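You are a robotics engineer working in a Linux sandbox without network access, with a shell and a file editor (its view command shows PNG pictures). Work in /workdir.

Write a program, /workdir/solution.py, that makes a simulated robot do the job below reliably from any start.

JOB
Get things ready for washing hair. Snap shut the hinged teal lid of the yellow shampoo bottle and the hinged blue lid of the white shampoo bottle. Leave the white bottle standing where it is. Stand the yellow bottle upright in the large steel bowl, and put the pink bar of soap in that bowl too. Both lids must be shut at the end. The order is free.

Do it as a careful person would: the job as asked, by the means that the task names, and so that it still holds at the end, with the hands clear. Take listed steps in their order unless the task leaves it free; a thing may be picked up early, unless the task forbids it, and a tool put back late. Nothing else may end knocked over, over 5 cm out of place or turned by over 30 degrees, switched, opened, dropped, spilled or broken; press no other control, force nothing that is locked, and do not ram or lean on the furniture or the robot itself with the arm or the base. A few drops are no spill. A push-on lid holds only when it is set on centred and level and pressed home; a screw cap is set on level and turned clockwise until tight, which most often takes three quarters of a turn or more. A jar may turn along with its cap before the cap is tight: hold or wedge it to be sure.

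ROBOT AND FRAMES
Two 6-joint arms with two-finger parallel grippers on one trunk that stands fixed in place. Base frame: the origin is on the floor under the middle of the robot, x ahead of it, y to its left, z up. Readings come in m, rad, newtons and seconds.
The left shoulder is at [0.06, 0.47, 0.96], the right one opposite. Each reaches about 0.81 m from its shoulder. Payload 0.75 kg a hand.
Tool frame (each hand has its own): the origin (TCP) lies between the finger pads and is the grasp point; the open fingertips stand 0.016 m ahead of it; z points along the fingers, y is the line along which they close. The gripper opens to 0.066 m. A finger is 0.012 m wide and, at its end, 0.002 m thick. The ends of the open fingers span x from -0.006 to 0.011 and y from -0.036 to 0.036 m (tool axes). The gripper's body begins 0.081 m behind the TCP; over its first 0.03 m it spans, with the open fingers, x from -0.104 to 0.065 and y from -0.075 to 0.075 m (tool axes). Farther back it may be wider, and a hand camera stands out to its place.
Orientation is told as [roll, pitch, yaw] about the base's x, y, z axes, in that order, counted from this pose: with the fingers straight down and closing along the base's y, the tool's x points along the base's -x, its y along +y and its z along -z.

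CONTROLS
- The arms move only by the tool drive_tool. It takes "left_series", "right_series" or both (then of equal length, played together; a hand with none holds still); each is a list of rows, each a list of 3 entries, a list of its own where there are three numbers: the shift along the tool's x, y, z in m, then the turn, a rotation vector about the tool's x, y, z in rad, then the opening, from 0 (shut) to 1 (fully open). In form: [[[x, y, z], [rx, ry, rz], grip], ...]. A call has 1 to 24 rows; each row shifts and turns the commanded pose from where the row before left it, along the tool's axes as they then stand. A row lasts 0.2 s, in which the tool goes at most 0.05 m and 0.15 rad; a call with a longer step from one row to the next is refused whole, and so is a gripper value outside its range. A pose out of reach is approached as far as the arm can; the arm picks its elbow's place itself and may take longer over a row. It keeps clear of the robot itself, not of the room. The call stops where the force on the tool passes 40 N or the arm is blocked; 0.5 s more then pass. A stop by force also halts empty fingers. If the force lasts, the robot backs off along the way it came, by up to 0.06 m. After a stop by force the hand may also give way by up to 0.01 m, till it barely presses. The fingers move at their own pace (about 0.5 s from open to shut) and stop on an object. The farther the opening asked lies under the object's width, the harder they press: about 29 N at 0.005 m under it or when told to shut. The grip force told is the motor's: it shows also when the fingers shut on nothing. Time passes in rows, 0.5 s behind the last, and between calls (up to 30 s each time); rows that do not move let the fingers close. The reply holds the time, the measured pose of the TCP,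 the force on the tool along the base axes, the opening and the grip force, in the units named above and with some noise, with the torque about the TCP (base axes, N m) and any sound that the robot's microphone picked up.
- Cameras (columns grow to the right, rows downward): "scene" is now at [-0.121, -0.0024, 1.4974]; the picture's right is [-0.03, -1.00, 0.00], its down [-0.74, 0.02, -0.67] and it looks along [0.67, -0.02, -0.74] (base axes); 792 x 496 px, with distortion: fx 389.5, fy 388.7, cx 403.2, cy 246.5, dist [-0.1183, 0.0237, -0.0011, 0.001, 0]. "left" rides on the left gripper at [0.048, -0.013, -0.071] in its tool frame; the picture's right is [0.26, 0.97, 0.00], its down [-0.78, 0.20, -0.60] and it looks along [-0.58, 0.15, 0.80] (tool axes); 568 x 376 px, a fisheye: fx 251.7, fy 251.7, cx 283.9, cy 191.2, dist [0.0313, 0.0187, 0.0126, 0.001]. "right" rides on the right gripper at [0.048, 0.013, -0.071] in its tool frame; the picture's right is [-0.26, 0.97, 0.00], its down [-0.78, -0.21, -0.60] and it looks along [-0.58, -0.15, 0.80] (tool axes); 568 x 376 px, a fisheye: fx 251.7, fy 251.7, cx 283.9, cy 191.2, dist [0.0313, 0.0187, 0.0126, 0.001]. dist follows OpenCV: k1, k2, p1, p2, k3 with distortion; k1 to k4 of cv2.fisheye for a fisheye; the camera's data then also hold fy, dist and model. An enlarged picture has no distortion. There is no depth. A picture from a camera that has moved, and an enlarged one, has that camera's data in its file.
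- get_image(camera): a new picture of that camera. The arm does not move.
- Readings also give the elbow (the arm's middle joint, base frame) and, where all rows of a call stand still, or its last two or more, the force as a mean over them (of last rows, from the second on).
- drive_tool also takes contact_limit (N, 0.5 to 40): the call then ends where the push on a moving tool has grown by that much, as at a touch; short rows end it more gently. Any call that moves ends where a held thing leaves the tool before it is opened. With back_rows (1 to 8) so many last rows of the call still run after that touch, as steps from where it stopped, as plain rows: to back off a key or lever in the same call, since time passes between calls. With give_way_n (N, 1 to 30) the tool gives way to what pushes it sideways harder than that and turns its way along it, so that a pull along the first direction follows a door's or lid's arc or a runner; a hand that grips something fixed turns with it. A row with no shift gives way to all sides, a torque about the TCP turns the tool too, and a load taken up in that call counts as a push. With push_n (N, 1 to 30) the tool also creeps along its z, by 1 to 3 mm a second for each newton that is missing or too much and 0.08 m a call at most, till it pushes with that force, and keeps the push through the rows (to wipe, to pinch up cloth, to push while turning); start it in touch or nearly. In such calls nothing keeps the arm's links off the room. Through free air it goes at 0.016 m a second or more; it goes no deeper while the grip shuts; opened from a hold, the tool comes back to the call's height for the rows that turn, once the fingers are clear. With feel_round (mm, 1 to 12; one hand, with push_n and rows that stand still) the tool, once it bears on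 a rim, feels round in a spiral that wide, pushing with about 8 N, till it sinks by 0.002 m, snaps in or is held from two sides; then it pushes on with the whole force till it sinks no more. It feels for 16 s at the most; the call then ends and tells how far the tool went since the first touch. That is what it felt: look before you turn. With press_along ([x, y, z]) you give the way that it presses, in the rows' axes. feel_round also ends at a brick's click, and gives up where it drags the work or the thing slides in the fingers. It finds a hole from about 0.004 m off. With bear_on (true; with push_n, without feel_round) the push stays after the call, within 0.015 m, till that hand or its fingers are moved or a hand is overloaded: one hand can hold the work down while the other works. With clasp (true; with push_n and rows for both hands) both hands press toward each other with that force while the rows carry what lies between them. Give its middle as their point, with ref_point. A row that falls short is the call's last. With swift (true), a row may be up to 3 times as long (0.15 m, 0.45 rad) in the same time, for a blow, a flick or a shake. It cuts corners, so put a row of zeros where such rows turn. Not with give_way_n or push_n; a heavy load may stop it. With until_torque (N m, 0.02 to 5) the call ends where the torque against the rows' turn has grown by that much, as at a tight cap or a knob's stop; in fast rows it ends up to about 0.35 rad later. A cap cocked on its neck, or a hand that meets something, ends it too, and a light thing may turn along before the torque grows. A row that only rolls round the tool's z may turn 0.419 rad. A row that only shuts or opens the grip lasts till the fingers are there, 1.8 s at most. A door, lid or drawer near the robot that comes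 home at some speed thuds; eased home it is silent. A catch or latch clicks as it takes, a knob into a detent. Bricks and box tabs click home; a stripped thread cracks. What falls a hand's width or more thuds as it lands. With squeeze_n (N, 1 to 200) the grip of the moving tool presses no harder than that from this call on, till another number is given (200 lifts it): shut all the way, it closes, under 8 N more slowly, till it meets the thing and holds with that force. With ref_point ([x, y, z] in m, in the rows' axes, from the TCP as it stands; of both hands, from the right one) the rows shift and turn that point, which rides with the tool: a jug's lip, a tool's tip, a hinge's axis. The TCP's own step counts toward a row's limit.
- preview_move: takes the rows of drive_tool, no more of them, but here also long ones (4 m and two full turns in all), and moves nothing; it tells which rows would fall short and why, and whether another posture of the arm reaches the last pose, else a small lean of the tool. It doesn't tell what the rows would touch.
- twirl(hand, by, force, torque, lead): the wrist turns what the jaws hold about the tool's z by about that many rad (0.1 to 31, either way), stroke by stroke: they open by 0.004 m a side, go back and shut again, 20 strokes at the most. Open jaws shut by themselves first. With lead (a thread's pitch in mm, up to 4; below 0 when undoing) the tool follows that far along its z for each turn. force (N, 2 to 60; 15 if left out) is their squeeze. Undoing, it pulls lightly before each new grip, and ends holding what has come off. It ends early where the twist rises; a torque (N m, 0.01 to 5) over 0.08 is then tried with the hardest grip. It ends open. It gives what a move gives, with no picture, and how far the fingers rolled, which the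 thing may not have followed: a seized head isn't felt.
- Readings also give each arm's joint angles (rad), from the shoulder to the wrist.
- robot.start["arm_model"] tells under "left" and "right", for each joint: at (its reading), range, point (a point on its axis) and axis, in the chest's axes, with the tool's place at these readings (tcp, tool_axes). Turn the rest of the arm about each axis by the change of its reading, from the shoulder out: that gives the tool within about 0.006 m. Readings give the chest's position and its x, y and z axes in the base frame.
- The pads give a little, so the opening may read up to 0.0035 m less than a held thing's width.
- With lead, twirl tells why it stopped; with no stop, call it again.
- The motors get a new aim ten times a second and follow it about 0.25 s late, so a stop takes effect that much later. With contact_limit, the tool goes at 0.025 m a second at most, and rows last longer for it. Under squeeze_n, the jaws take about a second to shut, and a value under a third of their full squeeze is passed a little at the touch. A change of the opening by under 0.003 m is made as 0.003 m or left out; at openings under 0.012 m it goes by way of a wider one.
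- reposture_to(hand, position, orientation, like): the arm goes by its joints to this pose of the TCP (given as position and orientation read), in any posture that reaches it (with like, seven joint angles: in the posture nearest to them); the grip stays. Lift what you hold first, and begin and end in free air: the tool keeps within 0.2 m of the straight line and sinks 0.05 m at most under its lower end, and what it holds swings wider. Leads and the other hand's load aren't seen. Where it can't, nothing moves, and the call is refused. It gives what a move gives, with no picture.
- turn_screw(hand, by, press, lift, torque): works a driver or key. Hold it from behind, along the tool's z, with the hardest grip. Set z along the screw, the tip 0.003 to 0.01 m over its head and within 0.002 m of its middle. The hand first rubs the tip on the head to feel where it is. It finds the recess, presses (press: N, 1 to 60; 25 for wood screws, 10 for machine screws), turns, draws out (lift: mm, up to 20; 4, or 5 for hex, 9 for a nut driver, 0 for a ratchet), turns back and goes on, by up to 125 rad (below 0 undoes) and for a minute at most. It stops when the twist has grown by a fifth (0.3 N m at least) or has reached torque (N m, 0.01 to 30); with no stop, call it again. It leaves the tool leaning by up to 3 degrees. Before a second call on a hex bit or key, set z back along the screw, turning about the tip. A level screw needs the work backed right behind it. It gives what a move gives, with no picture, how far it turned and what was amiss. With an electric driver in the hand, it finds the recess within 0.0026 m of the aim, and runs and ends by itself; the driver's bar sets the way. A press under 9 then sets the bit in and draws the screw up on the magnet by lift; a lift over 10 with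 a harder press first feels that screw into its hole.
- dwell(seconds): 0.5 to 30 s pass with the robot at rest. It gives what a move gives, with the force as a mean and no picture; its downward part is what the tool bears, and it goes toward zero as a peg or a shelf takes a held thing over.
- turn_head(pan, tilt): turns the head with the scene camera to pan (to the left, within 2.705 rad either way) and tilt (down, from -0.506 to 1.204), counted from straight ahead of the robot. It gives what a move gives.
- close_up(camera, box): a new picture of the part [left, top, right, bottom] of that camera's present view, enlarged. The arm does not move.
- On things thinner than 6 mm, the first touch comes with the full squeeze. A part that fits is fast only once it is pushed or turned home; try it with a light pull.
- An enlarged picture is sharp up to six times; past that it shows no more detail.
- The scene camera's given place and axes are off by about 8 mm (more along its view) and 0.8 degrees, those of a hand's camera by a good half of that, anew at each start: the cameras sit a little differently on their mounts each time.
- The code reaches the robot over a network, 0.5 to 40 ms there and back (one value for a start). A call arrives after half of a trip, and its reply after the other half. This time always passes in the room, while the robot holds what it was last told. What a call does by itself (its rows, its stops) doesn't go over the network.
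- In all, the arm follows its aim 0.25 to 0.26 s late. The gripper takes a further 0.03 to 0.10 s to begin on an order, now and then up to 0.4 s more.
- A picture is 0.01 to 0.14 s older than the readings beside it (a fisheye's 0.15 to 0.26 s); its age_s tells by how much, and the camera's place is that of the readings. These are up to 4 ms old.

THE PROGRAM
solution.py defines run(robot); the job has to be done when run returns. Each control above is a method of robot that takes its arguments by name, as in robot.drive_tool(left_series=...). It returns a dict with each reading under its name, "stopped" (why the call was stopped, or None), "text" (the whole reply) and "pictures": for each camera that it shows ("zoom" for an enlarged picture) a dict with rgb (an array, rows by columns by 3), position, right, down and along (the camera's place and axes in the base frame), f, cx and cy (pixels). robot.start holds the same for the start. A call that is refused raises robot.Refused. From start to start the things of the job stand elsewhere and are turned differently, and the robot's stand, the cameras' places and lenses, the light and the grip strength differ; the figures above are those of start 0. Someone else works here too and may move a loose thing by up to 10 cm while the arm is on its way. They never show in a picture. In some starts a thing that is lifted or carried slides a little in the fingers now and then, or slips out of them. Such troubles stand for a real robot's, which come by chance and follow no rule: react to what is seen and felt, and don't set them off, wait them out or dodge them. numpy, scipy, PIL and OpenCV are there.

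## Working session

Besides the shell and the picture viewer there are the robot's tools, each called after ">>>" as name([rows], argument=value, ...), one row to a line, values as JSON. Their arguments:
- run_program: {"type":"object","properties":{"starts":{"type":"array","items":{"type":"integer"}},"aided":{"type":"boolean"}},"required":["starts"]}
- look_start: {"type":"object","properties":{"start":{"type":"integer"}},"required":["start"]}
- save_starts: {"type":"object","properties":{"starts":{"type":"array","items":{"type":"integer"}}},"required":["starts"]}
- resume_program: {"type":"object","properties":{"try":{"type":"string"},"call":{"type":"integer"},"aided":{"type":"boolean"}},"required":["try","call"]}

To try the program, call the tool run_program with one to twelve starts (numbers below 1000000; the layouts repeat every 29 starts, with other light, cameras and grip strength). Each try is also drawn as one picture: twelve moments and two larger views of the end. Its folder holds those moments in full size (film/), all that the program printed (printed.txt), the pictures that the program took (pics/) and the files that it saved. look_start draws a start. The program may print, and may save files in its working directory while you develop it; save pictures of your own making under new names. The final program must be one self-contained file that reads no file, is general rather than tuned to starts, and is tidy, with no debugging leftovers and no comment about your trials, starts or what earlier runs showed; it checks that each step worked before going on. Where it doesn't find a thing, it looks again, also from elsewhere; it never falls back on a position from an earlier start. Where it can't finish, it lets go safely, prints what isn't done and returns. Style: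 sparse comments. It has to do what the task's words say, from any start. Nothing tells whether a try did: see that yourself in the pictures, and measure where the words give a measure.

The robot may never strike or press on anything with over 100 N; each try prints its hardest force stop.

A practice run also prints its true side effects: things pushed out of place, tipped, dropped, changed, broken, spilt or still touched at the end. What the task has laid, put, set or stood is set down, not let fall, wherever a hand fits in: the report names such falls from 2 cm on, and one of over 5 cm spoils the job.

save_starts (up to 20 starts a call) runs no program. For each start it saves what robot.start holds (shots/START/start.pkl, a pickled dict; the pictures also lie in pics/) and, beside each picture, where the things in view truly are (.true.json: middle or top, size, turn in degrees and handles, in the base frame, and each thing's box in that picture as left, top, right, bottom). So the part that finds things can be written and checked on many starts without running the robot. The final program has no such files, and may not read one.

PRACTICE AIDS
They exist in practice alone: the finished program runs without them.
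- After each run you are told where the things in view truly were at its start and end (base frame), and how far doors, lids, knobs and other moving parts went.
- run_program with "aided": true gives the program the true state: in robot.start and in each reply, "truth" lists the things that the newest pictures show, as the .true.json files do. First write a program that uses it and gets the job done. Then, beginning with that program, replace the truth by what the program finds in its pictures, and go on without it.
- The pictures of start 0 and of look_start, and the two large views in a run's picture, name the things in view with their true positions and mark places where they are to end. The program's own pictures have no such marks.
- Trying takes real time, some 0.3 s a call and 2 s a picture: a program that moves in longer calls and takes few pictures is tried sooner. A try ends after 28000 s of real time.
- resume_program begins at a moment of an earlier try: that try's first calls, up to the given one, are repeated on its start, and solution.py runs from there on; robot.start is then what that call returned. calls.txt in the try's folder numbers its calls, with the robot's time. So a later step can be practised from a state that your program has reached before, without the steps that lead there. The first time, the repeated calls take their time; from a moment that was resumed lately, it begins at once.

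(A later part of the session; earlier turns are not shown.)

```bash
cd /workdir/dev; cat a_head.py b_arm.py
```

```text
"""Snap both shampoo lids shut, then put the soap and the yellow bottle into the steel bowl."""
from collections import Counter, namedtuple
from contextlib import suppress
from functools import partial
from itertools import product

import cv2
import numpy as np
from scipy.optimize import least_squares
from scipy.spatial import cKDTree
from scipy.spatial.transform import Rotation

X, Y, UP = np.eye(3)
DOWN_POSE = np.diag([-1.0, 1.0, -1.0])
TABLE = 0.85
BOWL_FLOOR = TABLE + 0.004
RIM = TABLE + 0.125
BOTTLE_HEIGHT = 0.195
OPENING = 0.066
WRIST = 0.2
REACH = 0.588
LOADED_REACH = 0.576
FALLEN = 0.35
HANDOVER_COST = 0.9
LIDDED = ("white bottle", "yellow bottle")
TRIES = 5

Pose = namedtuple("Pose", "p R lid", defaults=[0.0])


class Trouble(Exception):
    """A step that cannot be carried out as things stand."""


class ForceStop(Trouble):
    """A move that the force limit cut short."""


def norm(v):
    return np.linalg.norm(v, axis=-1)


def unit(v):
    return np.asarray(v, float) / norm(v)[..., None]


def rot(v):
    return cv2.Rodrigues(np.asarray(v, float))[0]


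def rotvec(R):
    return Rotation.from_matrix(R).as_rotvec()


def heading(azimuth):
    return np.stack([np.cos(azimuth), np.sin(azimuth), 0 * azimuth], -1)


def bearing(v):
    return np.arctan2(v[1], v[0])


def wrap(angle, period=2 * np.pi):
    return (angle + period / 2) % period - period / 2


def aim(azimuth, tilt, roll=0.0):
    """Tool axes for fingers that lean from straight down by tilt towards azimuth."""
    return rot(azimuth * UP) @ rot(-tilt * Y) @ DOWN_POSE @ rot(roll * UP)


def put(points, frame):
    return np.asarray(points) @ frame.R.T + frame.p


def compose(frame, pose):
    return Pose(put(pose.p, frame), frame.R @ pose.R, pose.lid)


def inverse(pose):
    return Pose(-pose.R.T @ pose.p, pose.R.T)


def shifted(pose, by):
    return pose._replace(p=pose.p + by)


def backed(pose, distance):
    return shifted(pose, -distance * pose.R[:, 2])


def level(pose):
    """The same place and heading, upright."""
    return pose._replace(R=rot(bearing(pose.R[:, 0]) * UP))


def lean(pose):
    return np.arccos(np.clip(pose.R[2, 2], -1, 1))


class Arm:
    """One arm: its kinematics, and moves that lead the joints through their friction."""

    def __init__(self, robot, side):
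        self.robot, self.side = robot, side
        self.sign = 1 if side == "left" else -1
        model, chest = robot.start["arm_model"][side], np.array(robot.start["chest position"])
        self.used = [i for i, (low, high) in enumerate(model["range"]) if high > low]
        self.q0 = np.array(model["at"])[self.used]
        self.low, self.high = np.array(model["range"])[self.used].T
        self.points = np.array(model["point"])[self.used] + chest
        self.axes = unit(np.array(model["axis"])[self.used])
        self.tool0 = Pose(model["tcp"] + chest, Rotation.from_matrix(np.transpose(model["tool_axes"])).as_matrix())
        self.shoulder = self.points[1]
        self.body = hand_points(self.sign)
        self.grip, self.heard = 1.0, ""
        self.holds, self.held, self.taken_at, self.sag = None, None, None, 0.0
        self.read(robot.start)
        self.command, self.lead = self.q, np.zeros(6)

    def read(self, reply):
        turned = Rotation.from_euler("xyz", reply[self.side + "_orientation"]).as_matrix()
        self.pose = Pose(np.array(reply[self.side + "_position"]), turned @ DOWN_POSE)
        self.opening = reply[self.side + "_opening"]
        self.force = np.array(reply[self.side + "_force"])
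        self.heard += str(reply.get("heard") or "")
        self.q = self.solve(self.pose, np.array(reply[self.side + "_joint angles"])[self.used])[0]

    def chain(self, q):
        """The tool's pose, and each joint's axis and place."""
        R, t, axes, points = np.eye(3), np.zeros(3), [], []
        for axis, point, turn in zip(self.axes, self.points, q - self.q0):
            axes.append(R @ axis)
            points.append(R @ point + t)
            R = R @ rot(axis * turn)
            t = points[-1] - R @ point
        return compose(Pose(t, R), self.tool0), np.array(axes), np.array(points)

    def tool(self, q):
        return self.chain(q)[0]

    def solve(self, goal, q):
        for _ in range(40):
            tool, axes, points = self.chain(q)
            error = np.r_[goal.p - tool.p, WRIST * rotvec(goal.R @ tool.R.T)]
            if norm(error) < 1e-4:
                break
            J = np.vstack([np.cross(axes, tool.p - points).T, WRIST * axes.T])
            step = np.linalg.solve(J.T @ J + 2e-5 * np.eye(6), J.T @ error)
            q = np.clip(q + step * min(1.0, 0.4 / np.abs(step).max()), self.low, self.high)
        return q, norm(error)

    def stretch(self, pose):
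        return norm(backed(pose, WRIST).p - self.shoulder)

    def azimuth(self, point):
        return bearing(point - self.shoulder)

    def reachable(self, pose, reach=REACH):
        """The pose, drawn in level towards the shoulder if it lies too far out."""
        wrist = backed(pose, WRIST).p - self.shoulder
        excess = norm(wrist[:2]) - np.sqrt(max(0, (reach - 0.001) ** 2 - wrist[2] ** 2))
        return shifted(pose, -max(0, excess) * heading(bearing(wrist)))

    def posture(self, pose):
        """Joint angles for a pose, with the forearm rolled least; None if out of reach."""
        if not 0.2 < self.stretch(pose) < REACH + 0.008:
            return None
        wrist = backed(pose, WRIST).p
        q = np.array([-self.sign * self.azimuth(wrist), 0, 1.2, 0, 0, 0])
        for _ in range(7):
            straight, axes, points = self.chain(q)
            J = np.cross(axes[:3], points[4] - points[:3]).T
            q[:3] += np.clip(np.linalg.solve(J, wrist - points[4]), -0.5, 0.5)
        a, b, c = Rotation.from_matrix(straight.R.T @ pose.R @ rot(1e-4 * Y)).as_euler("ZYZ")
        signs = np.sign(np.sum(axes[3:] * straight.R.T[[2, 1, 2]], 1))
        both = [np.r_[q[:3], wrap(signs * angles)] for angles in ((a, b, c), (a + np.pi, -b, c + np.pi))]
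        both = [q for q in both if np.all((q > self.low + 0.1) & (q < self.high - 0.1))]
        return min(both, key=lambda q: q[3] ** 2 + 0.7 * q[5] ** 2, default=None)

    def straight(self, way, q, step=0.03, turn=0.11):
        """Joint angles along straight lines through the poses of way."""
        track, last = [], self.tool(q)
        for goal in way:
            swing = rotvec(goal.R @ last.R.T)
            count = int(max(norm(goal.p - last.p) / step, norm(swing) / turn)) + 1
            for part in np.arange(1, count + 1) / count:
                q, miss = self.solve(Pose(last.p + part * (goal.p - last.p), rot(part * swing) @ last.R), q)
                if miss > 0.003:
                    raise Trouble(f"the {self.side} arm cannot reach there")
                track.append(q)
            last = goal
        return track

    def jointwise(self, postures, step):
        """Joint angles along straight lines in joint space."""
        track, last = [], self.q
        for q in postures:
            count = np.max(np.abs(q - last) / [step / 0.7, step / 0.7, step / 0.5, 0.14, 0.11, 0.14])
            track += list(np.linspace(last, q, int(np.ceil(count)) + 1)[1:])
            last = q
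        return track or [last]

    def friction(self, q):
        """Each joint's sag and the half-width of its dead band."""
        tool, _, points = self.chain(q)
        levers = (np.array([points[2], points[4], tool.p]) - self.shoulder) @ heading(self.azimuth(points[4]))
        lever = levers @ [0.35, 0.4, 0.25]
        return (np.array([0, 40 * lever, 0, 0, 3, 0]) / 1000,
                np.array([3.5, 10.5 + 23 * lever, 8.5, 4.5, 5, 4.5]) / 1000)

    def send(self, commands, leeway=0.12):
        """Drive the commanded pose through these joint angles; the hand must stay within leeway of it."""
        rows, places, (p, R, _) = [], [], self.tool(self.command)
        for goal in map(self.tool, commands):
            swing = rotvec(R.T @ goal.R)
            count = int(max(norm(goal.p - p) / 0.048, norm(swing) / 0.145)) + 1
            places += list(np.linspace(p, goal.p, count + 1)[1:])
            for _ in range(count):
                rows.append([(R.T @ (goal.p - p) / count).tolist(), (swing / count).tolist(), self.grip])
                R = R @ rot(swing / count)
            p = goal.p
        for first in range(0, len(rows), 24):
            reply = self.robot.drive_tool(**{self.side + "_series": rows[first:first + 24]})
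            self.read(reply)
            stopped = reply["stopped"]
            if stopped or norm(self.pose.p - places[first:first + 24][-1]) > leeway:
                sag, band = self.friction(self.q)
                self.command, self.lead = self.q, np.clip(sag / band, -1, 1)
                kind = ForceStop if "force" in str(stopped) else Trouble
                raise kind(f"the {self.side} arm did not get there: {stopped or 'it fell short'}")
        self.command = commands[-1]

    def lead_along(self, track, touching):
        commands, last, lead = [], self.q, self.lead
        for i, q in enumerate(track):
            ahead = track[min(i + 1, len(track) - 1)] - last
            lead = np.where(np.abs(ahead) > 0.002, np.sign(ahead), lead)
            sag, band = self.friction(q)
            if i == 0 and np.any(np.abs(lead - self.lead)[:3] > 0.5) and not touching:
                commands.append(self.q - sag + 0.9 * lead * band)
            commands.append(q - sag + lead * band)
            last = q
        self.lead = lead
        self.send(commands + commands[-1:], 0.06)
        if not touching:
            self.command = self.q - sag + lead * band

    def follow(self, track, touching=False):
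        """Drive along a track. Friction alone can trip the force stop; so go on slowly while that gets ahead."""
        stops = []
        while True:
            try:
                return self.lead_along(track, touching)
            except ForceStop:
                if self.q[2] > 1.3 or any(norm(self.pose.p - stop) < 0.008 for stop in stops):
                    raise
                stops.append(self.pose.p)
                passed = np.argmin(norm(np.array(track) - self.q))
                track = self.jointwise(track[min(passed + 1, len(track) - 1):], 0.008)

    def move(self, *way, step=0.03, within=None, touching=False):
        """Straight moves through the poses; with within, the last is corrected until it is that near."""
        self.follow(self.straight(way, self.q, step), touching)
        for _ in range(2):
            if within and norm(self.pose.p - way[-1].p) > within:
                self.follow(self.straight(way[-1:], self.q, step))

    def nudge(self, by, turn=0 * UP):
        """Shift and turn the commanded pose, whatever the hand bears on."""
        p, R, _ = self.tool(self.command)
        self.send([self.solve(Pose(p + by, rot(turn) @ R), self.command)[0]])

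    def settle(self, depth):
        """Sink in small steps until the hand bears on something; tells whether it does."""
        floor, stalls = self.pose.p[2] - depth, 0
        while stalls < 2 and self.pose.p[2] > floor:
            before = self.pose.p[2]
            with suppress(ForceStop):
                self.nudge(-0.0035 * UP)
            stalls = stalls + 1 if before - self.pose.p[2] < 0.0012 else 0
        return stalls == 2

    def set_grip(self, grip):
        self.grip = grip
        self.send([self.command] * 3)
```

```bash
cd /workdir/dev; sed -n 1,420p f_job.py
```

```text
def hand_at(point, R, local=PAD):
    """The tool pose that brings a point of the hand to a point in the room."""
    return Pose(point - R @ local, R)


def approach(goal, steep=0.0):
    """Poses that lead to a goal along the fingers or, with steep, more from above."""
    back = unit(steep * UP - (1 - steep) * goal.R[:, 2])
    return [shifted(goal, distance * back) for distance in (0.075, 0.03, 0)]


def cheapest(options, what):
    cost, choice = min(options, key=lambda option: option[0], default=(np.inf, None))
    if cost == np.inf:
        raise Trouble(f"there is no safe way to {what}")
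    return choice


class Room:
    """The known things as obstacles, for checking and choosing motions."""

    def __init__(self, things, without=()):
        clouds = [surface(name, pose) for name, pose in things.items() if name not in without]
        self.tree = cKDTree(np.vstack(clouds + [np.zeros(3)]))

    def clearance(self, arm, track, loaded=False):
        gap = 0.06
        points = np.vstack([arm.body, surface(arm.holds, arm.held)[::5]]) if loaded else arm.body
        for q in track:
            tool, _, joints = arm.chain(q)
            gap = min(gap, self.tree.query(put(points, tool), distance_upper_bound=0.06)[0].min(),
                      self.tree.query(np.linspace(joints[2], joints[4], 10), distance_upper_bound=0.1)[0].min() - 0.045,
                      put(arm.body[arm.body[:, 2] < -0.03], tool)[:, 2].min() - TABLE,
                      (joints[4] - arm.shoulder) @ heading(-arm.sign * q[0]) - 0.08)
        return gap

    def cost(self, arm, way, margin):
        """How awkward it is to drive through way; infinite if out of reach or too near anything."""
        q = arm.posture(way[0]) if max(map(arm.stretch, way)) < REACH else None
        if q is None:
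            return np.inf
        try:
            track = np.array([q] + arm.straight(way[1:], q, 0.03, 0.2))
        except Trouble:
            return np.inf
        gap, bend = self.clearance(arm, track), np.abs(track[:, 4]).min()
        if gap < margin:
            return np.inf
        return (65 * max(0, margin + 0.018 - gap) + 2 * max(0, 0.35 - bend) + 25 * max(0, 0.2 - bend)
                + 0.3 * np.ptp(track[:, 3]) + 2 * max(0, 0.85 - track[:, 2].min())
                + max(0, np.abs(track[:, 3:]).max() - 2.0))

    def route(self, arm, q):
        """A track by the joints to q, raised or led round as far as the things require."""
        wanted = min(0.05, self.clearance(arm, [arm.q, q], arm.holds) - 0.004)
        routes = []
        for lift, corner in product((0, 0.12, 0.25, 0.4, 0.6), range(3)):
            first, last = [end - np.clip(end[1] + 0.5, 0, lift) * np.eye(6)[1] for end in (arm.q, q)]
            via = [[], [np.r_[last[0], first[1:]]], [np.r_[first[0], last[1:]]]][corner]
            track = arm.jointwise([first, *via, last, q], 0.028 if arm.holds else 0.04)
            gaps = [self.clearance(arm, [posture], arm.holds) for posture in track]
            # Far from its ends, a track has to keep a wider berth.
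            tight = sum(gap < 0.035 for gap in gaps)
            routes.append((100 * max(0, wanted - min(gaps)) + 0.1 * tight + 0.03 * len(track), min(gaps), track))
            if min(gaps) >= wanted and not tight:
                break
        _, gap, track = min(routes, key=lambda route: route[0])
        if gap < min(wanted, 0.01):
            raise Trouble(f"the {arm.side} arm has no clear way")
        return track

    def travel(self, arm, goal):
        """Go to a distant pose; into a narrow place, straight down from above."""
        q = arm.posture(goal)
        if q is None:
            raise Trouble(f"the {arm.side} arm cannot reach there")
        ending, gap = [q], self.clearance(arm, [q], arm.holds)
        if gap < 0.025 and norm(goal.p - arm.pose.p) > 0.15:
            with suppress(Trouble):
                rise = arm.straight([arm.reachable(shifted(goal, 0.1 * UP))], q, 0.02)
                if self.clearance(arm, rise, arm.holds) > gap - 0.002:
                    ending = rise[::-1] + ending
        arm.follow(self.route(arm, ending[0]) + ending[1:])
        if norm(arm.pose.p - goal.p) > 0.01 or norm(rotvec(arm.pose.R @ goal.R.T)) > 0.06:
            arm.move(goal)


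class Job:
    def __init__(self, robot):
        self.robot = robot
        self.left, self.right = self.arms = Arm(robot, "left"), Arm(robot, "right")
        self.eyes = Eyes(robot, self.arms)
        self.things = self.eyes.things
        self.missing, self.tries, self.attempt = [], Counter(), 0

    def room(self, *without):
        return Room(self.things, without)

    def other(self, arm):
        return self.right if arm is self.left else self.left

    def nearer_arm(self, name):
        return min(self.arms, key=lambda arm: norm(self.things[name].p - arm.shoulder))

    def park(self, arm):
        goal = Pose(np.array([0.25, 0.52 * arm.sign, 1.2]), aim(0, 0))
        if norm(arm.pose.p - goal.p) > 0.02:
            self.room().travel(arm, goal)

    def close_in(self, arm, name, way_for):
        """Approach a thing pose by pose, measuring it anew before each move."""
        way = way_for(self.things[name])
        self.room().travel(arm, way[0])
        for i in range(1, len(way)):
            arm.move(way_for(self.eyes.look(arm, name, 0.04 if i == 1 else 0.015))[i], step=0.015, within=0.003)

    # The lids

    @staticmethod
    def sweep_way(bottle, azimuth, tilt, higher=0.0):
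        """Poses in which the open hand's rear finger swings the lid over.

        The bottle tips easily, so the finger slides up the lid until that stands upright and only then sinks.
        """
        bottle = level(bottle)
        off = wrap(azimuth - bearing(bottle.R[:, 0]))
        side = -1 if off > 0 else 1
        R = aim(azimuth, tilt, side * 0.35 * abs(np.sin(off)))
        corner = np.array([np.interp(R[:, 0] @ bottle.R[:, 0], [-0.15, 0.1], [0, 0.009]), -side * OPENING / 2, 0.016])
        past = np.interp(abs(off), [0.8, 2.2], [0, 0.016]) * heading(azimuth)
        near_edge = side * np.interp(abs(off), [1.4, 1.85], [0, 0.016])
        return [hand_at(put(HINGE + [ahead, near_edge, height + higher], bottle) + past, R, corner)
                for ahead, height in ((-0.032, 0.007), (-0.008, 0.03), (0, 0.033), (0.008, 0.032), (0.017, 0.027),
                                      (0.026, 0.021))]

    def plan_sweep(self, arm, name):
        bottle = self.things[name]
        lid_open, lid_shut = self.room(), Room({**self.things, name: bottle._replace(lid=0)})
        options = []
        for swing, tilt in product(np.radians(np.arange(-100, 101, 10)), np.radians([55, 66])):
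            azimuth = arm.azimuth(bottle.p) + swing
            off = abs(wrap(azimuth - bearing(bottle.R[:, 0])))
            if off < 2.3:
                way = self.sweep_way(bottle, azimuth, tilt)
                cost = lid_open.cost(arm, approach(way[0]), 0.004) + lid_shut.cost(arm, way, 0.003)
                options.append((cost + 0.25 * swing ** 2 + 0.5 * off ** 2, (azimuth, tilt)))
        return cheapest(options, f"swing the {name}'s lid")

    def sweep(self, arm, name):
        plan = self.plan_sweep(arm, name) + ((0, 0.004, -0.004)[self.attempt % 3],)
        self.close_in(arm, name, lambda bottle: approach(self.sweep_way(bottle, *plan)[0]))
        if self.things[name].lid < 0.6:
            raise Trouble(f"the {name}'s lid has swung over already")
        self.eyes.snapped.discard(name)
        self.eyes.swung.add(name)
        way = self.sweep_way(self.things[name], *plan)
        arm.move(*way[1:4], step=0.007 * (1 + self.attempt), touching=True)
        midway = self.eyes.sight(arm, name)
        tipping = norm((midway.p - self.things[name].p)[:2]) > 0.008
        if midway.lid > (1.15 if tipping else 1.4):
            arm.move(*way[2::-1], step=0.006)
            raise Trouble(f"the {name}'s lid does not follow the finger")
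        arm.move(*way[4:], step=0.007)
        arm.move(shifted(backed(arm.pose, 0.025), 0.03 * UP))
        self.things[name] = self.things[name]._replace(lid=0.3)

    @staticmethod
    def press_way(bottle, R, lever):
        ready, touch = [hand_at(put(HINGE + [ahead, 0, height], level(bottle)), R, np.array([0.009, 0, 0.016]))
                        for ahead, height in ((0.026, 0.032), (lever, 0.016))]
        return [shifted(ready, 0.03 * UP - 0.04 * heading(bearing(R[:, 2]))), ready, touch]

    def plan_press(self, arm, name):
        bottle, others = self.things[name], self.room(name)
        options = []
        for swing, tilt in product(np.radians([0, -20, 20]), np.radians([25, 33, 41, 49, 57])):
            R = aim(arm.azimuth(bottle.p) + swing, tilt)
            options.append((others.cost(arm, self.press_way(bottle, R, 0.035), 0.015) + abs(swing) + tilt, R))
        return cheapest(options, f"press the {name}'s lid")

    def press(self, arm, name):
        R, lever = self.plan_press(arm, name), (0.036, 0.038, 0.033)[self.attempt % 3]
        self.room().travel(arm, self.press_way(self.things[name], R, lever)[0])
        if self.eyes.look(arm, name, 0.04).lid > 0.65 + 0.08 * self.attempt:
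            raise Trouble(f"the {name}'s lid has not swung over")
        arm.grip = 0.0
        arm.move(self.press_way(self.things[name], R, lever)[1], step=0.01, within=0.002)
        above, _, touch = self.press_way(self.eyes.look(arm, name, 0.015), R, lever)
        arm.move(touch, step=0.005, touching=True)
        step = 0.004 * min(1 + self.attempt, 3)
        with suppress(ForceStop):
            for _ in range(int((0.07 + 0.01 * self.attempt) / step)):
                if "click" in arm.heard or arm.pose.p[2] < touch.p[2] - 0.018:
                    break
                # The joints yield under the load; keep the fingertips over their place and the wrist as it was.
                arm.nudge(-step * UP + (0.4 * (touch.p - arm.pose.p) + 0.0001 * arm.force) * [1, 1, 0],
                          0.7 * rotvec(touch.R @ arm.pose.R.T))
        try:
            arm.move(above, step=0.012, touching=True)
            arm.set_grip(1.0)
        finally:
            if "click" in arm.heard:
                self.eyes.snapped.add(name)
                self.eyes.touched[name] = self.things[name] = self.things[name]._replace(lid=0.0)

    def shut(self, name):
        arm = self.nearer_arm(name)
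        arm.heard = ""
        if self.things[name].lid > 0.6:
            self.sweep(arm, name)
        self.press(arm, name)
        if name not in self.eyes.snapped:
            raise Trouble(f"the {name}'s lid did not click")

    # Holding things

    def grasp(self, arm, name):
        arm.set_grip(0.0)
        if abs(arm.opening - GRIP_WIDTH[name]) > 0.006:
            arm.set_grip(1.0)
            raise Trouble(f"the {arm.side} hand missed the {name}")
        arm.holds, arm.held = name, compose(inverse(arm.pose), self.things.pop(name))
        arm.taken_at = arm.pose

    def check_hold(self, arm):
        """Make sure that the thing is still in the hand, and measure how it sits there."""
        if arm.opening < 0.025:
            raise Trouble(f"the {arm.holds} has slipped out of the {arm.side} hand")
        seen = self.eyes.measure(arm, arm.holds, compose(arm.pose, arm.held), (0.008,) * 3 + (0.12,) * 3 + (0.01,))
        arm.held = compose(inverse(arm.pose), seen)

    def release(self, arm):
        arm.set_grip(1.0)
        self.things[arm.holds] = compose(arm.pose, arm.held)
        arm.holds = None

    def let_go(self, arm):
        """Release a thing that has been set down. A finger could hook it, so centre them and draw them out level."""
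        name = arm.holds
        self.release(arm)
        with suppress(Trouble):
            thing = self.things[name] = level(self.eyes.measure(arm, name, self.things[name]))
            across = arm.pose.R[:, 1]
            aside = (thing.p - arm.pose.p) @ across
            if name in LIDDED and aside * (across @ thing.R[:, 0]) > 0.005:
                # The lid's tab bears on a finger, and comes free over its upper edge.
                arm.move(shifted(arm.pose, -0.02 * UP), step=0.005)
            if abs(aside) > 0.004:
                arm.move(shifted(arm.pose, np.clip(aside, -0.008, 0.008) * across), step=0.005)
        back = -arm.pose.R[:, 2]
        if back[2] < 0.7:
            back = unit(back * [1, 1, 0.2])
        arm.move(*[arm.reachable(shifted(arm.pose, far * back + rise * UP))
                   for far, rise in ((0.03, 0), (0.06, 0.04))], step=0.01)

    def raise_load(self, arm):
        rise = RIM + 0.02 - surface(arm.holds, compose(arm.pose, arm.held))[:, 2].min()
        if rise > 0.01:
            arm.move(*[arm.reachable(shifted(arm.pose, part * rise * UP), LOADED_REACH) for part in (0.3, 0.6, 1)],
                     step=0.012)

    def lifted(self, arm, hand):
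        return arm.reachable(shifted(hand, (RIM + 0.02 - TABLE) * UP), LOADED_REACH)

    def plan_table_spot(self, arm, R):
        """Where the hand, turned so, can set its load down; abreast of the bowl, it is well within the table's edge."""
        room, bowl, options = self.room(), self.things["bowl"], []
        load = surface(arm.holds, compose(Pose(np.zeros(3), R), arm.held))
        for ahead, aside in product((-0.03, 0.01, 0.05), np.arange(0.2, 0.51, 0.05)):
            hand = Pose(np.r_[bowl.p[:2] + [ahead, arm.sign * aside], TABLE - load[:, 2].min()], R)
            if room.tree.query(load + hand.p)[0].min() > 0.04:
                options.append((room.cost(arm, [self.lifted(arm, hand), hand], 0.02) + aside, hand))
        return cheapest(options, f"set the {arm.holds} down")

    # The soap

    @staticmethod
    def soap_grasp(tilt, back):
        """The tool's pose in the soap's frame."""
        return hand_at(np.array([-back, 0, 0.006 * np.cos(tilt)]), aim(0, tilt))

    def plan_lay(self, arm, held):
        """The cost and the pose of bringing the held soap as low into the bowl as the hand allows."""
        bowl, options = self.things["bowl"], [(np.inf, None)]
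        azimuth = arm.azimuth(bowl.p)
        offsets = np.arange(-0.02, 0.041, 0.004)[:, None] * heading(azimuth)
        for tilt in np.radians(np.arange(10, 56, 1.5)):
            hand = Pose(bowl.p, aim(azimuth, tilt))
            soap = compose(hand, held)
            touch = rise_needed(put(SOAP, soap) + offsets[:, None], bowl)
            clear = rise_needed(put(arm.body[arm.body[:, 2] < -0.03], hand) + offsets[:, None], bowl, 0.008)
            for offset, low, free in zip(offsets, touch, clear):
                goal = shifted(hand, offset + max(low - 0.003, free) * UP)
                if arm.stretch(goal) < REACH - 0.001 and free - low < 0.035:
                    drop = soap.p[2] + max(low, free) - (bowl.p[2] - RIM + BOWL_FLOOR + 0.015)
                    options.append((50 * drop + 25 * max(0, free - low + 0.016) + 0.3 * abs(soap.R[2, 0]), goal))
        return min(options, key=lambda option: option[0])

    def plan_takeover(self, arm, back=0.019):
        """The cost of laying the soap down, and the grasp at one end that suits it best."""
        grasps = [self.soap_grasp(tilt, back) for tilt in np.radians([20, 30, 40, 50, 60, 70, 80])]
        return min(((self.plan_lay(arm, inverse(grasp))[0], grasp) for grasp in grasps), key=lambda option: option[0])

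    def plan_soap(self, arm):
        """A grasp that suits laying the soap down or handing it over, and how steeply to approach it."""
        soap, room, options = level(self.things["soap"]), self.room("soap"), []
        handed = self.plan_takeover(self.other(arm))[0] + HANDOVER_COST
        for tilt, end in product(np.radians(np.arange(-15, 46, 7.5)), (0, 1, -1)):
            # Fingers that lean over the soap's free end have to leave more of it to the other hand.
            overhang = max(0, -end * tilt)
            grasp = self.soap_grasp(tilt, end * (0.019 + 0.01 * overhang))
            lay_cost = min(self.plan_lay(arm, inverse(grasp))[0], handed if end else np.inf)
            for turn, steep in product((0, np.pi), (0, 1)):
                choice = compose(Pose(0, rot(turn * UP)), grasp)
                cost = room.cost(arm, approach(compose(soap, choice), steep), 0.006)
                cost += lay_cost + 0.19 * abs(end) + overhang + 0.1 * steep
                options.append((cost, (choice, steep)))
        return cheapest(options, "take the soap")

    def plan_meeting(self, giver, taker):
        """Where the giver holds the soap out over the bowl, and the taker's grasp of it."""
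        room, options = self.room(), []
        for back, flip in product((0.019, 0.023, 0.027), (X, Y, UP, 0 * UP)):
            choice = compose(Pose(0, rot(np.pi * flip)), self.plan_takeover(taker, back)[1])
            taking = compose(giver.held, choice)
            gap = cKDTree(giver.body).query(put(taker.body, taking))[0].min()
            if gap < 0.005 or taking.R[2, 2] > 0:
                continue
            for x, azimuth, roll in product((0.52, 0.48, 0.44), np.radians(np.arange(50, 111, 10)), (-1, 1)):
                place = np.array([x, 0, 1.14])
                give = hand_at(place, aim(-giver.sign * azimuth, np.pi / 2, roll * np.pi / 2), giver.held.p)
                cost = room.cost(giver, approach(give), 0.02) + room.cost(taker, approach(compose(give, taking)), 0.02)
                cost += 0.3 * abs(azimuth - 1.4) + 5 * abs(x - self.things["bowl"].p[0])
                options.append((cost + 150 * max(0, 0.012 - gap) + 70 * (back - 0.019), (give, choice)))
        return min(options, key=lambda option: option[0], default=(np.inf, None))

    def hand_over(self, giver, taker, give, grasp):
        self.room().travel(giver, give)
        self.check_hold(giver)
        self.things["soap"] = compose(giver.pose, giver.held)
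        self.close_in(taker, "soap", lambda soap: approach(compose(soap, grasp)))
        self.grasp(taker, "soap")
        taker.taken_at = None
        giver.set_grip(1.0)
        giver.holds = None
        giver.move(backed(giver.pose, 0.08), step=0.015)
        self.park(giver)
        self.check_hold(taker)

    def lay_way(self, arm):
        goal = cheapest([self.plan_lay(arm, arm.held)], "lay the soap into the bowl")
        top = self.things["bowl"].p[2] + 0.03 - put(SOAP, compose(goal, arm.held))[:, 2].min()
        return [arm.reachable(shifted(goal, rise * UP)) for rise in (top, 0.6 * top, 0.025, 0)]

    def lay_soap(self, arm):
        self.room().travel(arm, self.lay_way(arm)[0])
        self.check_hold(arm)
        self.eyes.check_bowl()
        way = self.lay_way(arm)
        arm.move(*way[:3], step=0.02)
        arm.move(way[3], step=0.007, touching=True)
        self.release(arm)
        arm.move(way[2], step=0.015)
        slack = (0.02, 0.02, 0.004, 0.15, 0.15, 0.4, 0.01)
        with suppress(Trouble):
            self.things["soap"] = self.eyes.measure(arm, "soap", self.things["soap"], slack)
        arm.move(way[1], way[0], step=0.02)

    def deliver_soap(self, arm):
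        other, alone = self.other(arm), self.plan_lay(arm, arm.held)[0]
        if self.plan_takeover(other)[0] + HANDOVER_COST < alone:
            cost, meeting = self.plan_meeting(arm, other)
            if cost < alone:
                self.hand_over(arm, other, *meeting)
                arm = other
        self.lay_soap(arm)

    def take_soap(self):
        arm = self.nearer_arm("soap")
        grasp, steep = self.plan_soap(arm)
        self.close_in(arm, "soap", lambda soap: approach(compose(level(soap), grasp), steep))
        self.grasp(arm, "soap")
        arm.move(approach(arm.pose, steep)[0], step=0.015)
        self.check_hold(arm)
        self.raise_load(arm)
        self.deliver_soap(arm)

    # The yellow bottle

    def stand_way(self, arm, held, swing, side):
        """Poses that lower the bottle beside the soap and shove that aside; and how far it is shoved."""
        bowl = self.things["bowl"]
        R = rot((arm.azimuth(bowl.p) + swing - bearing(held.R[2])) * UP)
        away, entry = side * R[:, 0], 0.0
        if self.eyes.in_bowl("soap"):
            soap = self.things["soap"]
            away = side * heading(bearing(soap.R[:, 0]) + np.pi / 2)
            entry = max(0.0, (soap.p - bowl.p) @ away + 0.036 + (BODY @ R.T @ away).max())
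        # The whole foot has to end well within the flat of the floor.
        final, way = min(entry, 0.035 - (BODY[:32] @ R.T @ away).max()), []
        for offset in np.linspace(entry, final, 3):
            bottle = Pose(bowl.p + offset * away, R)
            way.append(compose(shifted(bottle, rise_needed(put(BODY, bottle), bowl, 0.005) * UP), inverse(held)))
        top = bowl.p[2] + 0.02 + BOTTLE_HEIGHT - compose(way[0], held).p[2]
        above = [arm.reachable(shifted(way[0], part * top * UP), LOADED_REACH) for part in (1, 0.6, 0.25)]
        return above + way, entry - final

    def plan_stand(self, arm, held, room, before):
        options = []
        for swing, side in product(np.radians([0, -12, 12]), (-1, 1)):
            way, shove = self.stand_way(arm, held, swing, side)
            strain = max(0, max(map(arm.stretch, way[3:])) - 0.535)
            drawn_in = norm((way[0].p - way[3].p)[:2])
            cost = room.cost(arm, before + way, 0.008) + 40 * shove + 10 * drawn_in + 15 * strain + 3 * abs(swing)
            options.append((cost, (swing, side)))
        return min(options, key=lambda option: option[0])

    def plan_bottle(self, arm):
        """The grasp of the cap that lets the bottle end broadside to the soap."""
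        bottle, room, options = level(self.things["yellow bottle"]), self.room("yellow bottle"), []
```

```bash
cd /workdir/dev; sed -n 420,612p f_job.py; cat g_run.py; cat x_press.py
```

```text
        bottle, room, options = level(self.things["yellow bottle"]), self.room("yellow bottle"), []
        for swing, tilt in product(np.radians(np.arange(-90, 91, 15)), np.radians([56, 63, 70, 77])):
            hand = hand_at(bottle.p - 0.006 * UP, aim(arm.azimuth(bottle.p) + swing, tilt))
            grasp, before = compose(inverse(bottle), hand), approach(hand) + [self.lifted(arm, hand)]
            if room.cost(arm, before, 0.012) < np.inf:
                strain = max(0, arm.stretch(hand) - LOADED_REACH + 0.005)
                cost = self.plan_stand(arm, inverse(grasp), room, before)[0]
                options.append((cost + 0.15 * swing ** 2 + 80 * strain, grasp))
        return cheapest(options, "take the yellow bottle")

    def take_bottle(self):
        arm = self.nearer_arm("yellow bottle")
        grasp = self.plan_bottle(arm)
        self.close_in(arm, "yellow bottle", lambda bottle: approach(compose(level(bottle), grasp)))
        # The cap's known height shows how far this arm hangs under its readings.
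        arm.sag = 0.4 * (self.things["yellow bottle"].p[2] - TABLE - BOTTLE_HEIGHT)
        self.grasp(arm, "yellow bottle")
        arm.move(arm.reachable(shifted(arm.taken_at, 0.02 * UP)), step=0.008)
        self.check_hold(arm)
        if inverse(arm.held).p[2] > 0.002:
            arm.settle(0.03)
            self.let_go(arm)
            raise Trouble("the yellow bottle slid down in the fingers")
        arm.move(self.lifted(arm, arm.taken_at), step=0.015)
        self.stand_bottle(arm)

    def undo_turn(self, arm, seen, goal):
        """Make up for a turn that the bowl's wall or the soap has given the bottle in the fingers."""
        with suppress(Trouble):
            now = self.eyes.measure(arm, arm.holds, compose(arm.pose, seen), (0.005,) * 3 + (0.1, 0.1, 0.05, 0.01))
            change = compose(compose(seen, inverse(now)), arm.pose)
            if 0.04 < norm(rotvec(change.R)) < 0.25:
                goal, arm.held = compose(goal, change), compose(inverse(change), arm.held)
                arm.move(goal, step=0.004, touching=True)
        return goal

    def stand_bottle(self, arm):
        room = self.room()
        plan = cheapest([self.plan_stand(arm, arm.held, room, [])], "stand the yellow bottle in the bowl")
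        top = self.stand_way(arm, arm.held, *plan)[0][0]
        if abs(arm.q[3]) < 2 and room.cost(arm, [arm.reachable(arm.pose), top], 0.008) < 4:
            arm.move(top, step=0.02)
        else:
            room.travel(arm, top)
        self.check_hold(arm)
        seen = arm.held
        self.eyes.check_bowl()
        self.eyes.measure_load(arm, arm.sag)
        way = self.stand_way(arm, arm.held, *plan)[0]
        arm.move(*way[:3], step=0.015)
        arm.move(way[3], step=0.008)
        with suppress(ForceStop):
            arm.move(*way[4:], step=0.005, touching=True)
        goal = self.undo_turn(arm, seen, way[-1])
        bears = arm.settle(0.03)
        miss = arm.pose.p - goal.p + 0.005 * UP
        if 0.011 < miss[2] < 0.02:
            arm.sag += 0.7 * miss[2]
        if not bears or norm(miss[:2]) > 0.015 or miss[2] > 0.011:
            raise Trouble("the yellow bottle does not come down freely on the floor of the bowl")
        self.let_go(arm)

    @staticmethod
    def righting(bottle, part):
        """The fallen bottle, swung that part of the way up about its foot."""
        axis = bottle.R[:, 2]
        across = unit(np.cross(axis, UP))
        foot = bottle.p - 0.192 * axis + 0.02 * np.cross(axis, across)
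        return compose(Pose(foot, rot(part * lean(bottle) * across)), shifted(bottle, -foot))

    def righting_way(self, arm, bottle, first, last, roll):
        """The hand's poses for that swing; the cap pivots between the fingers where the hand cannot follow."""
        way = [hand_at(put(-0.004 * UP, self.righting(bottle, part)),
                       aim(bearing(bottle.R[:, 2]), first + part * (last - first), roll))
               for part in np.linspace(0, 1, 7)]
        return way[:1] + [arm.reachable(pose, LOADED_REACH) for pose in way[1:]]

    def plan_righting(self):
        bottle, room, options = self.things["yellow bottle"], self.room("yellow bottle"), []
        tilts = np.radians(np.arange(-60, 61, 15))
        for arm, first, last, roll in product(self.arms, tilts, tilts, (0, np.pi)):
            pivot = lean(bottle) + first - last
            if 0 < lean(bottle) + first < 2.2 and -0.2 < pivot < 1.7:
                way = self.righting_way(arm, bottle, first, last, roll)
                dragged = norm(way[-1].p - self.righting(bottle, 1).p)
                cost = room.cost(arm, approach(way[0]) + way[1:], 0.006) + 0.4 * abs(pivot) + 10 * dragged
                options.append((cost, (arm, first, last, roll)))
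        return cheapest(options, "stand the yellow bottle up")

    def right_bottle(self):
        """Stand the fallen bottle up on the table."""
        arm, *plan = self.plan_righting()
        self.close_in(arm, "yellow bottle", lambda bottle: approach(self.righting_way(arm, bottle, *plan)[0]))
        bottle = self.things["yellow bottle"]
        way = self.righting_way(arm, bottle, *plan)
        self.grasp(arm, "yellow bottle")
        arm.taken_at = way[-1]
        arm.held = compose(inverse(way[-1]), self.righting(bottle, 1)._replace(p=put(PAD, way[-1]) + 0.004 * UP))
        inside = "bowl" in self.things and norm((way[-1].p - self.things["bowl"].p)[:2]) < 0.13
        rise = RIM + 0.02 - TABLE if inside else 0.02
        arm.move(*way[1:], arm.reachable(shifted(way[-1], rise * UP), LOADED_REACH), step=0.012)
        self.check_hold(arm)
        for _ in range(2):
            self.eyes.measure_load(arm, 0, 0.3)
            arm.move(arm.reachable(compose(level(compose(arm.pose, arm.held)), inverse(arm.held))), step=0.01)
        if inside:
            arm.taken_at = self.plan_table_spot(arm, arm.pose.R)
            arm.move(self.lifted(arm, arm.taken_at), shifted(arm.taken_at, 0.02 * UP), step=0.015)
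        arm.settle(0.05)
        self.let_go(arm)

    # The whole job

    def withdraw(self, arm):
        """Bring a hand into free air after a step has ended or broken off."""
        if arm.holds and arm.opening < 0.025:
            arm.holds = None
        if arm.holds:
            return self.raise_load(arm)
        if arm.grip < 1:
            arm.set_grip(1.0)
        room = self.room()
        if room.clearance(arm, [arm.q]) < 0.02:
            goals = [arm.reachable(approach(arm.pose, steep)[0]) for steep in (0, 0.5, 1)]
            tracks = [arm.straight([goal], arm.q, 0.012) for goal in goals]
            arm.follow(max(tracks, key=lambda track: sum(room.clearance(arm, [q]) for q in track)))
        self.park(arm)

    def search(self):
        """Look for what is missing with the head turned, then with the hands."""
        for pan in (0.35, -0.35):
            if self.missing:
                self.robot.turn_head(pan=pan, tilt=0.9)
                self.missing = self.eyes.survey(self.missing)
                self.robot.turn_head(pan=0, tilt=0.8)
        for arm in self.arms:
            for x, y, azimuth, tilt in ((0.3, 0.3, 0.0, 0.0), (0.47, 0.33, -1.1, 0.2)):
                if self.missing and not any(other.holds for other in self.arms):
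                    lookout = Pose(np.array([x, y * arm.sign, 1.15]), aim(azimuth * arm.sign, tilt))
                    self.room().travel(arm, arm.reachable(lookout, LOADED_REACH))
                    self.missing = self.eyes.survey(self.missing, arm.side)
            if not arm.holds:
                self.park(arm)

    def take_stock(self):
        for arm in self.arms:
            self.withdraw(arm)
        loads = [arm.holds for arm in self.arms if arm.holds]
        missing = self.eyes.survey([name for name in ("bowl", *LIDDED, "soap") if name not in loads])
        self.missing = [name for name in missing if name == "bowl" or not loads]
        self.search()

    def steps_left(self):
        """What remains to be done: its wording, the things it needs in sight, and how."""
        for arm in self.arms:
            if arm.holds:
                step = self.deliver_soap if arm.holds == "soap" else self.stand_bottle
                return [(f"bring the {arm.holds} into the bowl", ["bowl"], partial(step, arm))]
        steps = [(f"snap the {name}'s lid shut", [name], partial(self.shut, name))
                 for name in LIDDED if self.eyes.lid_open(name)]
        if "soap" in self.missing or not self.eyes.in_bowl("soap"):
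            steps.append(("put the soap in the bowl", ["soap", "bowl"], self.take_soap))
        name = "yellow bottle"
        if name in self.missing or not self.eyes.in_bowl(name) or lean(self.things[name]) > 0.12:
            steps.append(("stand the yellow bottle in the bowl", [name, "bowl"], self.take_bottle))
        return steps

    def put_back(self, arm):
        """Set down on the table what cannot be brought into the bowl."""
        place = arm.taken_at or self.plan_table_spot(arm, aim(0, 0.4))
        with suppress(Trouble):
            self.room().travel(arm, self.lifted(arm, place))
            arm.move(shifted(place, 0.015 * UP), step=0.012)
        arm.settle(arm.pose.p[2] - place.p[2] + 0.025)
        self.let_go(arm)

    def work(self):
        """Take the next step; tells whether there was one that may still succeed."""
        self.take_stock()
        for what, needs, step in self.steps_left():
            if self.tries[what] < TRIES and not set(needs) & set(self.missing):
                self.attempt = self.tries[what]
                self.tries[what] += 1
                if "yellow bottle" in needs and lean(self.things["yellow bottle"]) > FALLEN:
                    step = self.right_bottle
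                step()
                return True
        loaded = [arm for arm in self.arms if arm.holds]
        for arm in loaded:
            self.put_back(arm)
        return bool(loaded)


def run(robot):
    job = Job(robot)
    robot.turn_head(pan=0, tilt=0.8)
    for _ in range(8 * TRIES):
        try:
            if not job.work():
                break
        except (Trouble, robot.Refused, ValueError, cv2.error) as trouble:
            print("Trouble:", trouble)
    left = [what for what, _, _ in job.steps_left()]
    print("Not done: " + "; ".join(left) if left else "Done.")
def _run(robot):
    st = pickle.load(open('/workdir/shots/19/start.pkl', 'rb'))
    for k in ('arm_model', 'chest position'): robot.start.setdefault(k, st[k])
    robot.start.setdefault('pictures', {})
    job = Job(robot); job.eyes.snapped.add('white bottle'); job.eyes.swung.add('yellow bottle')
    for _ in range(2):
        if len(job.eyes.snapped) == 2: break
        try: job.work()
        except Trouble as t: print(t)
```

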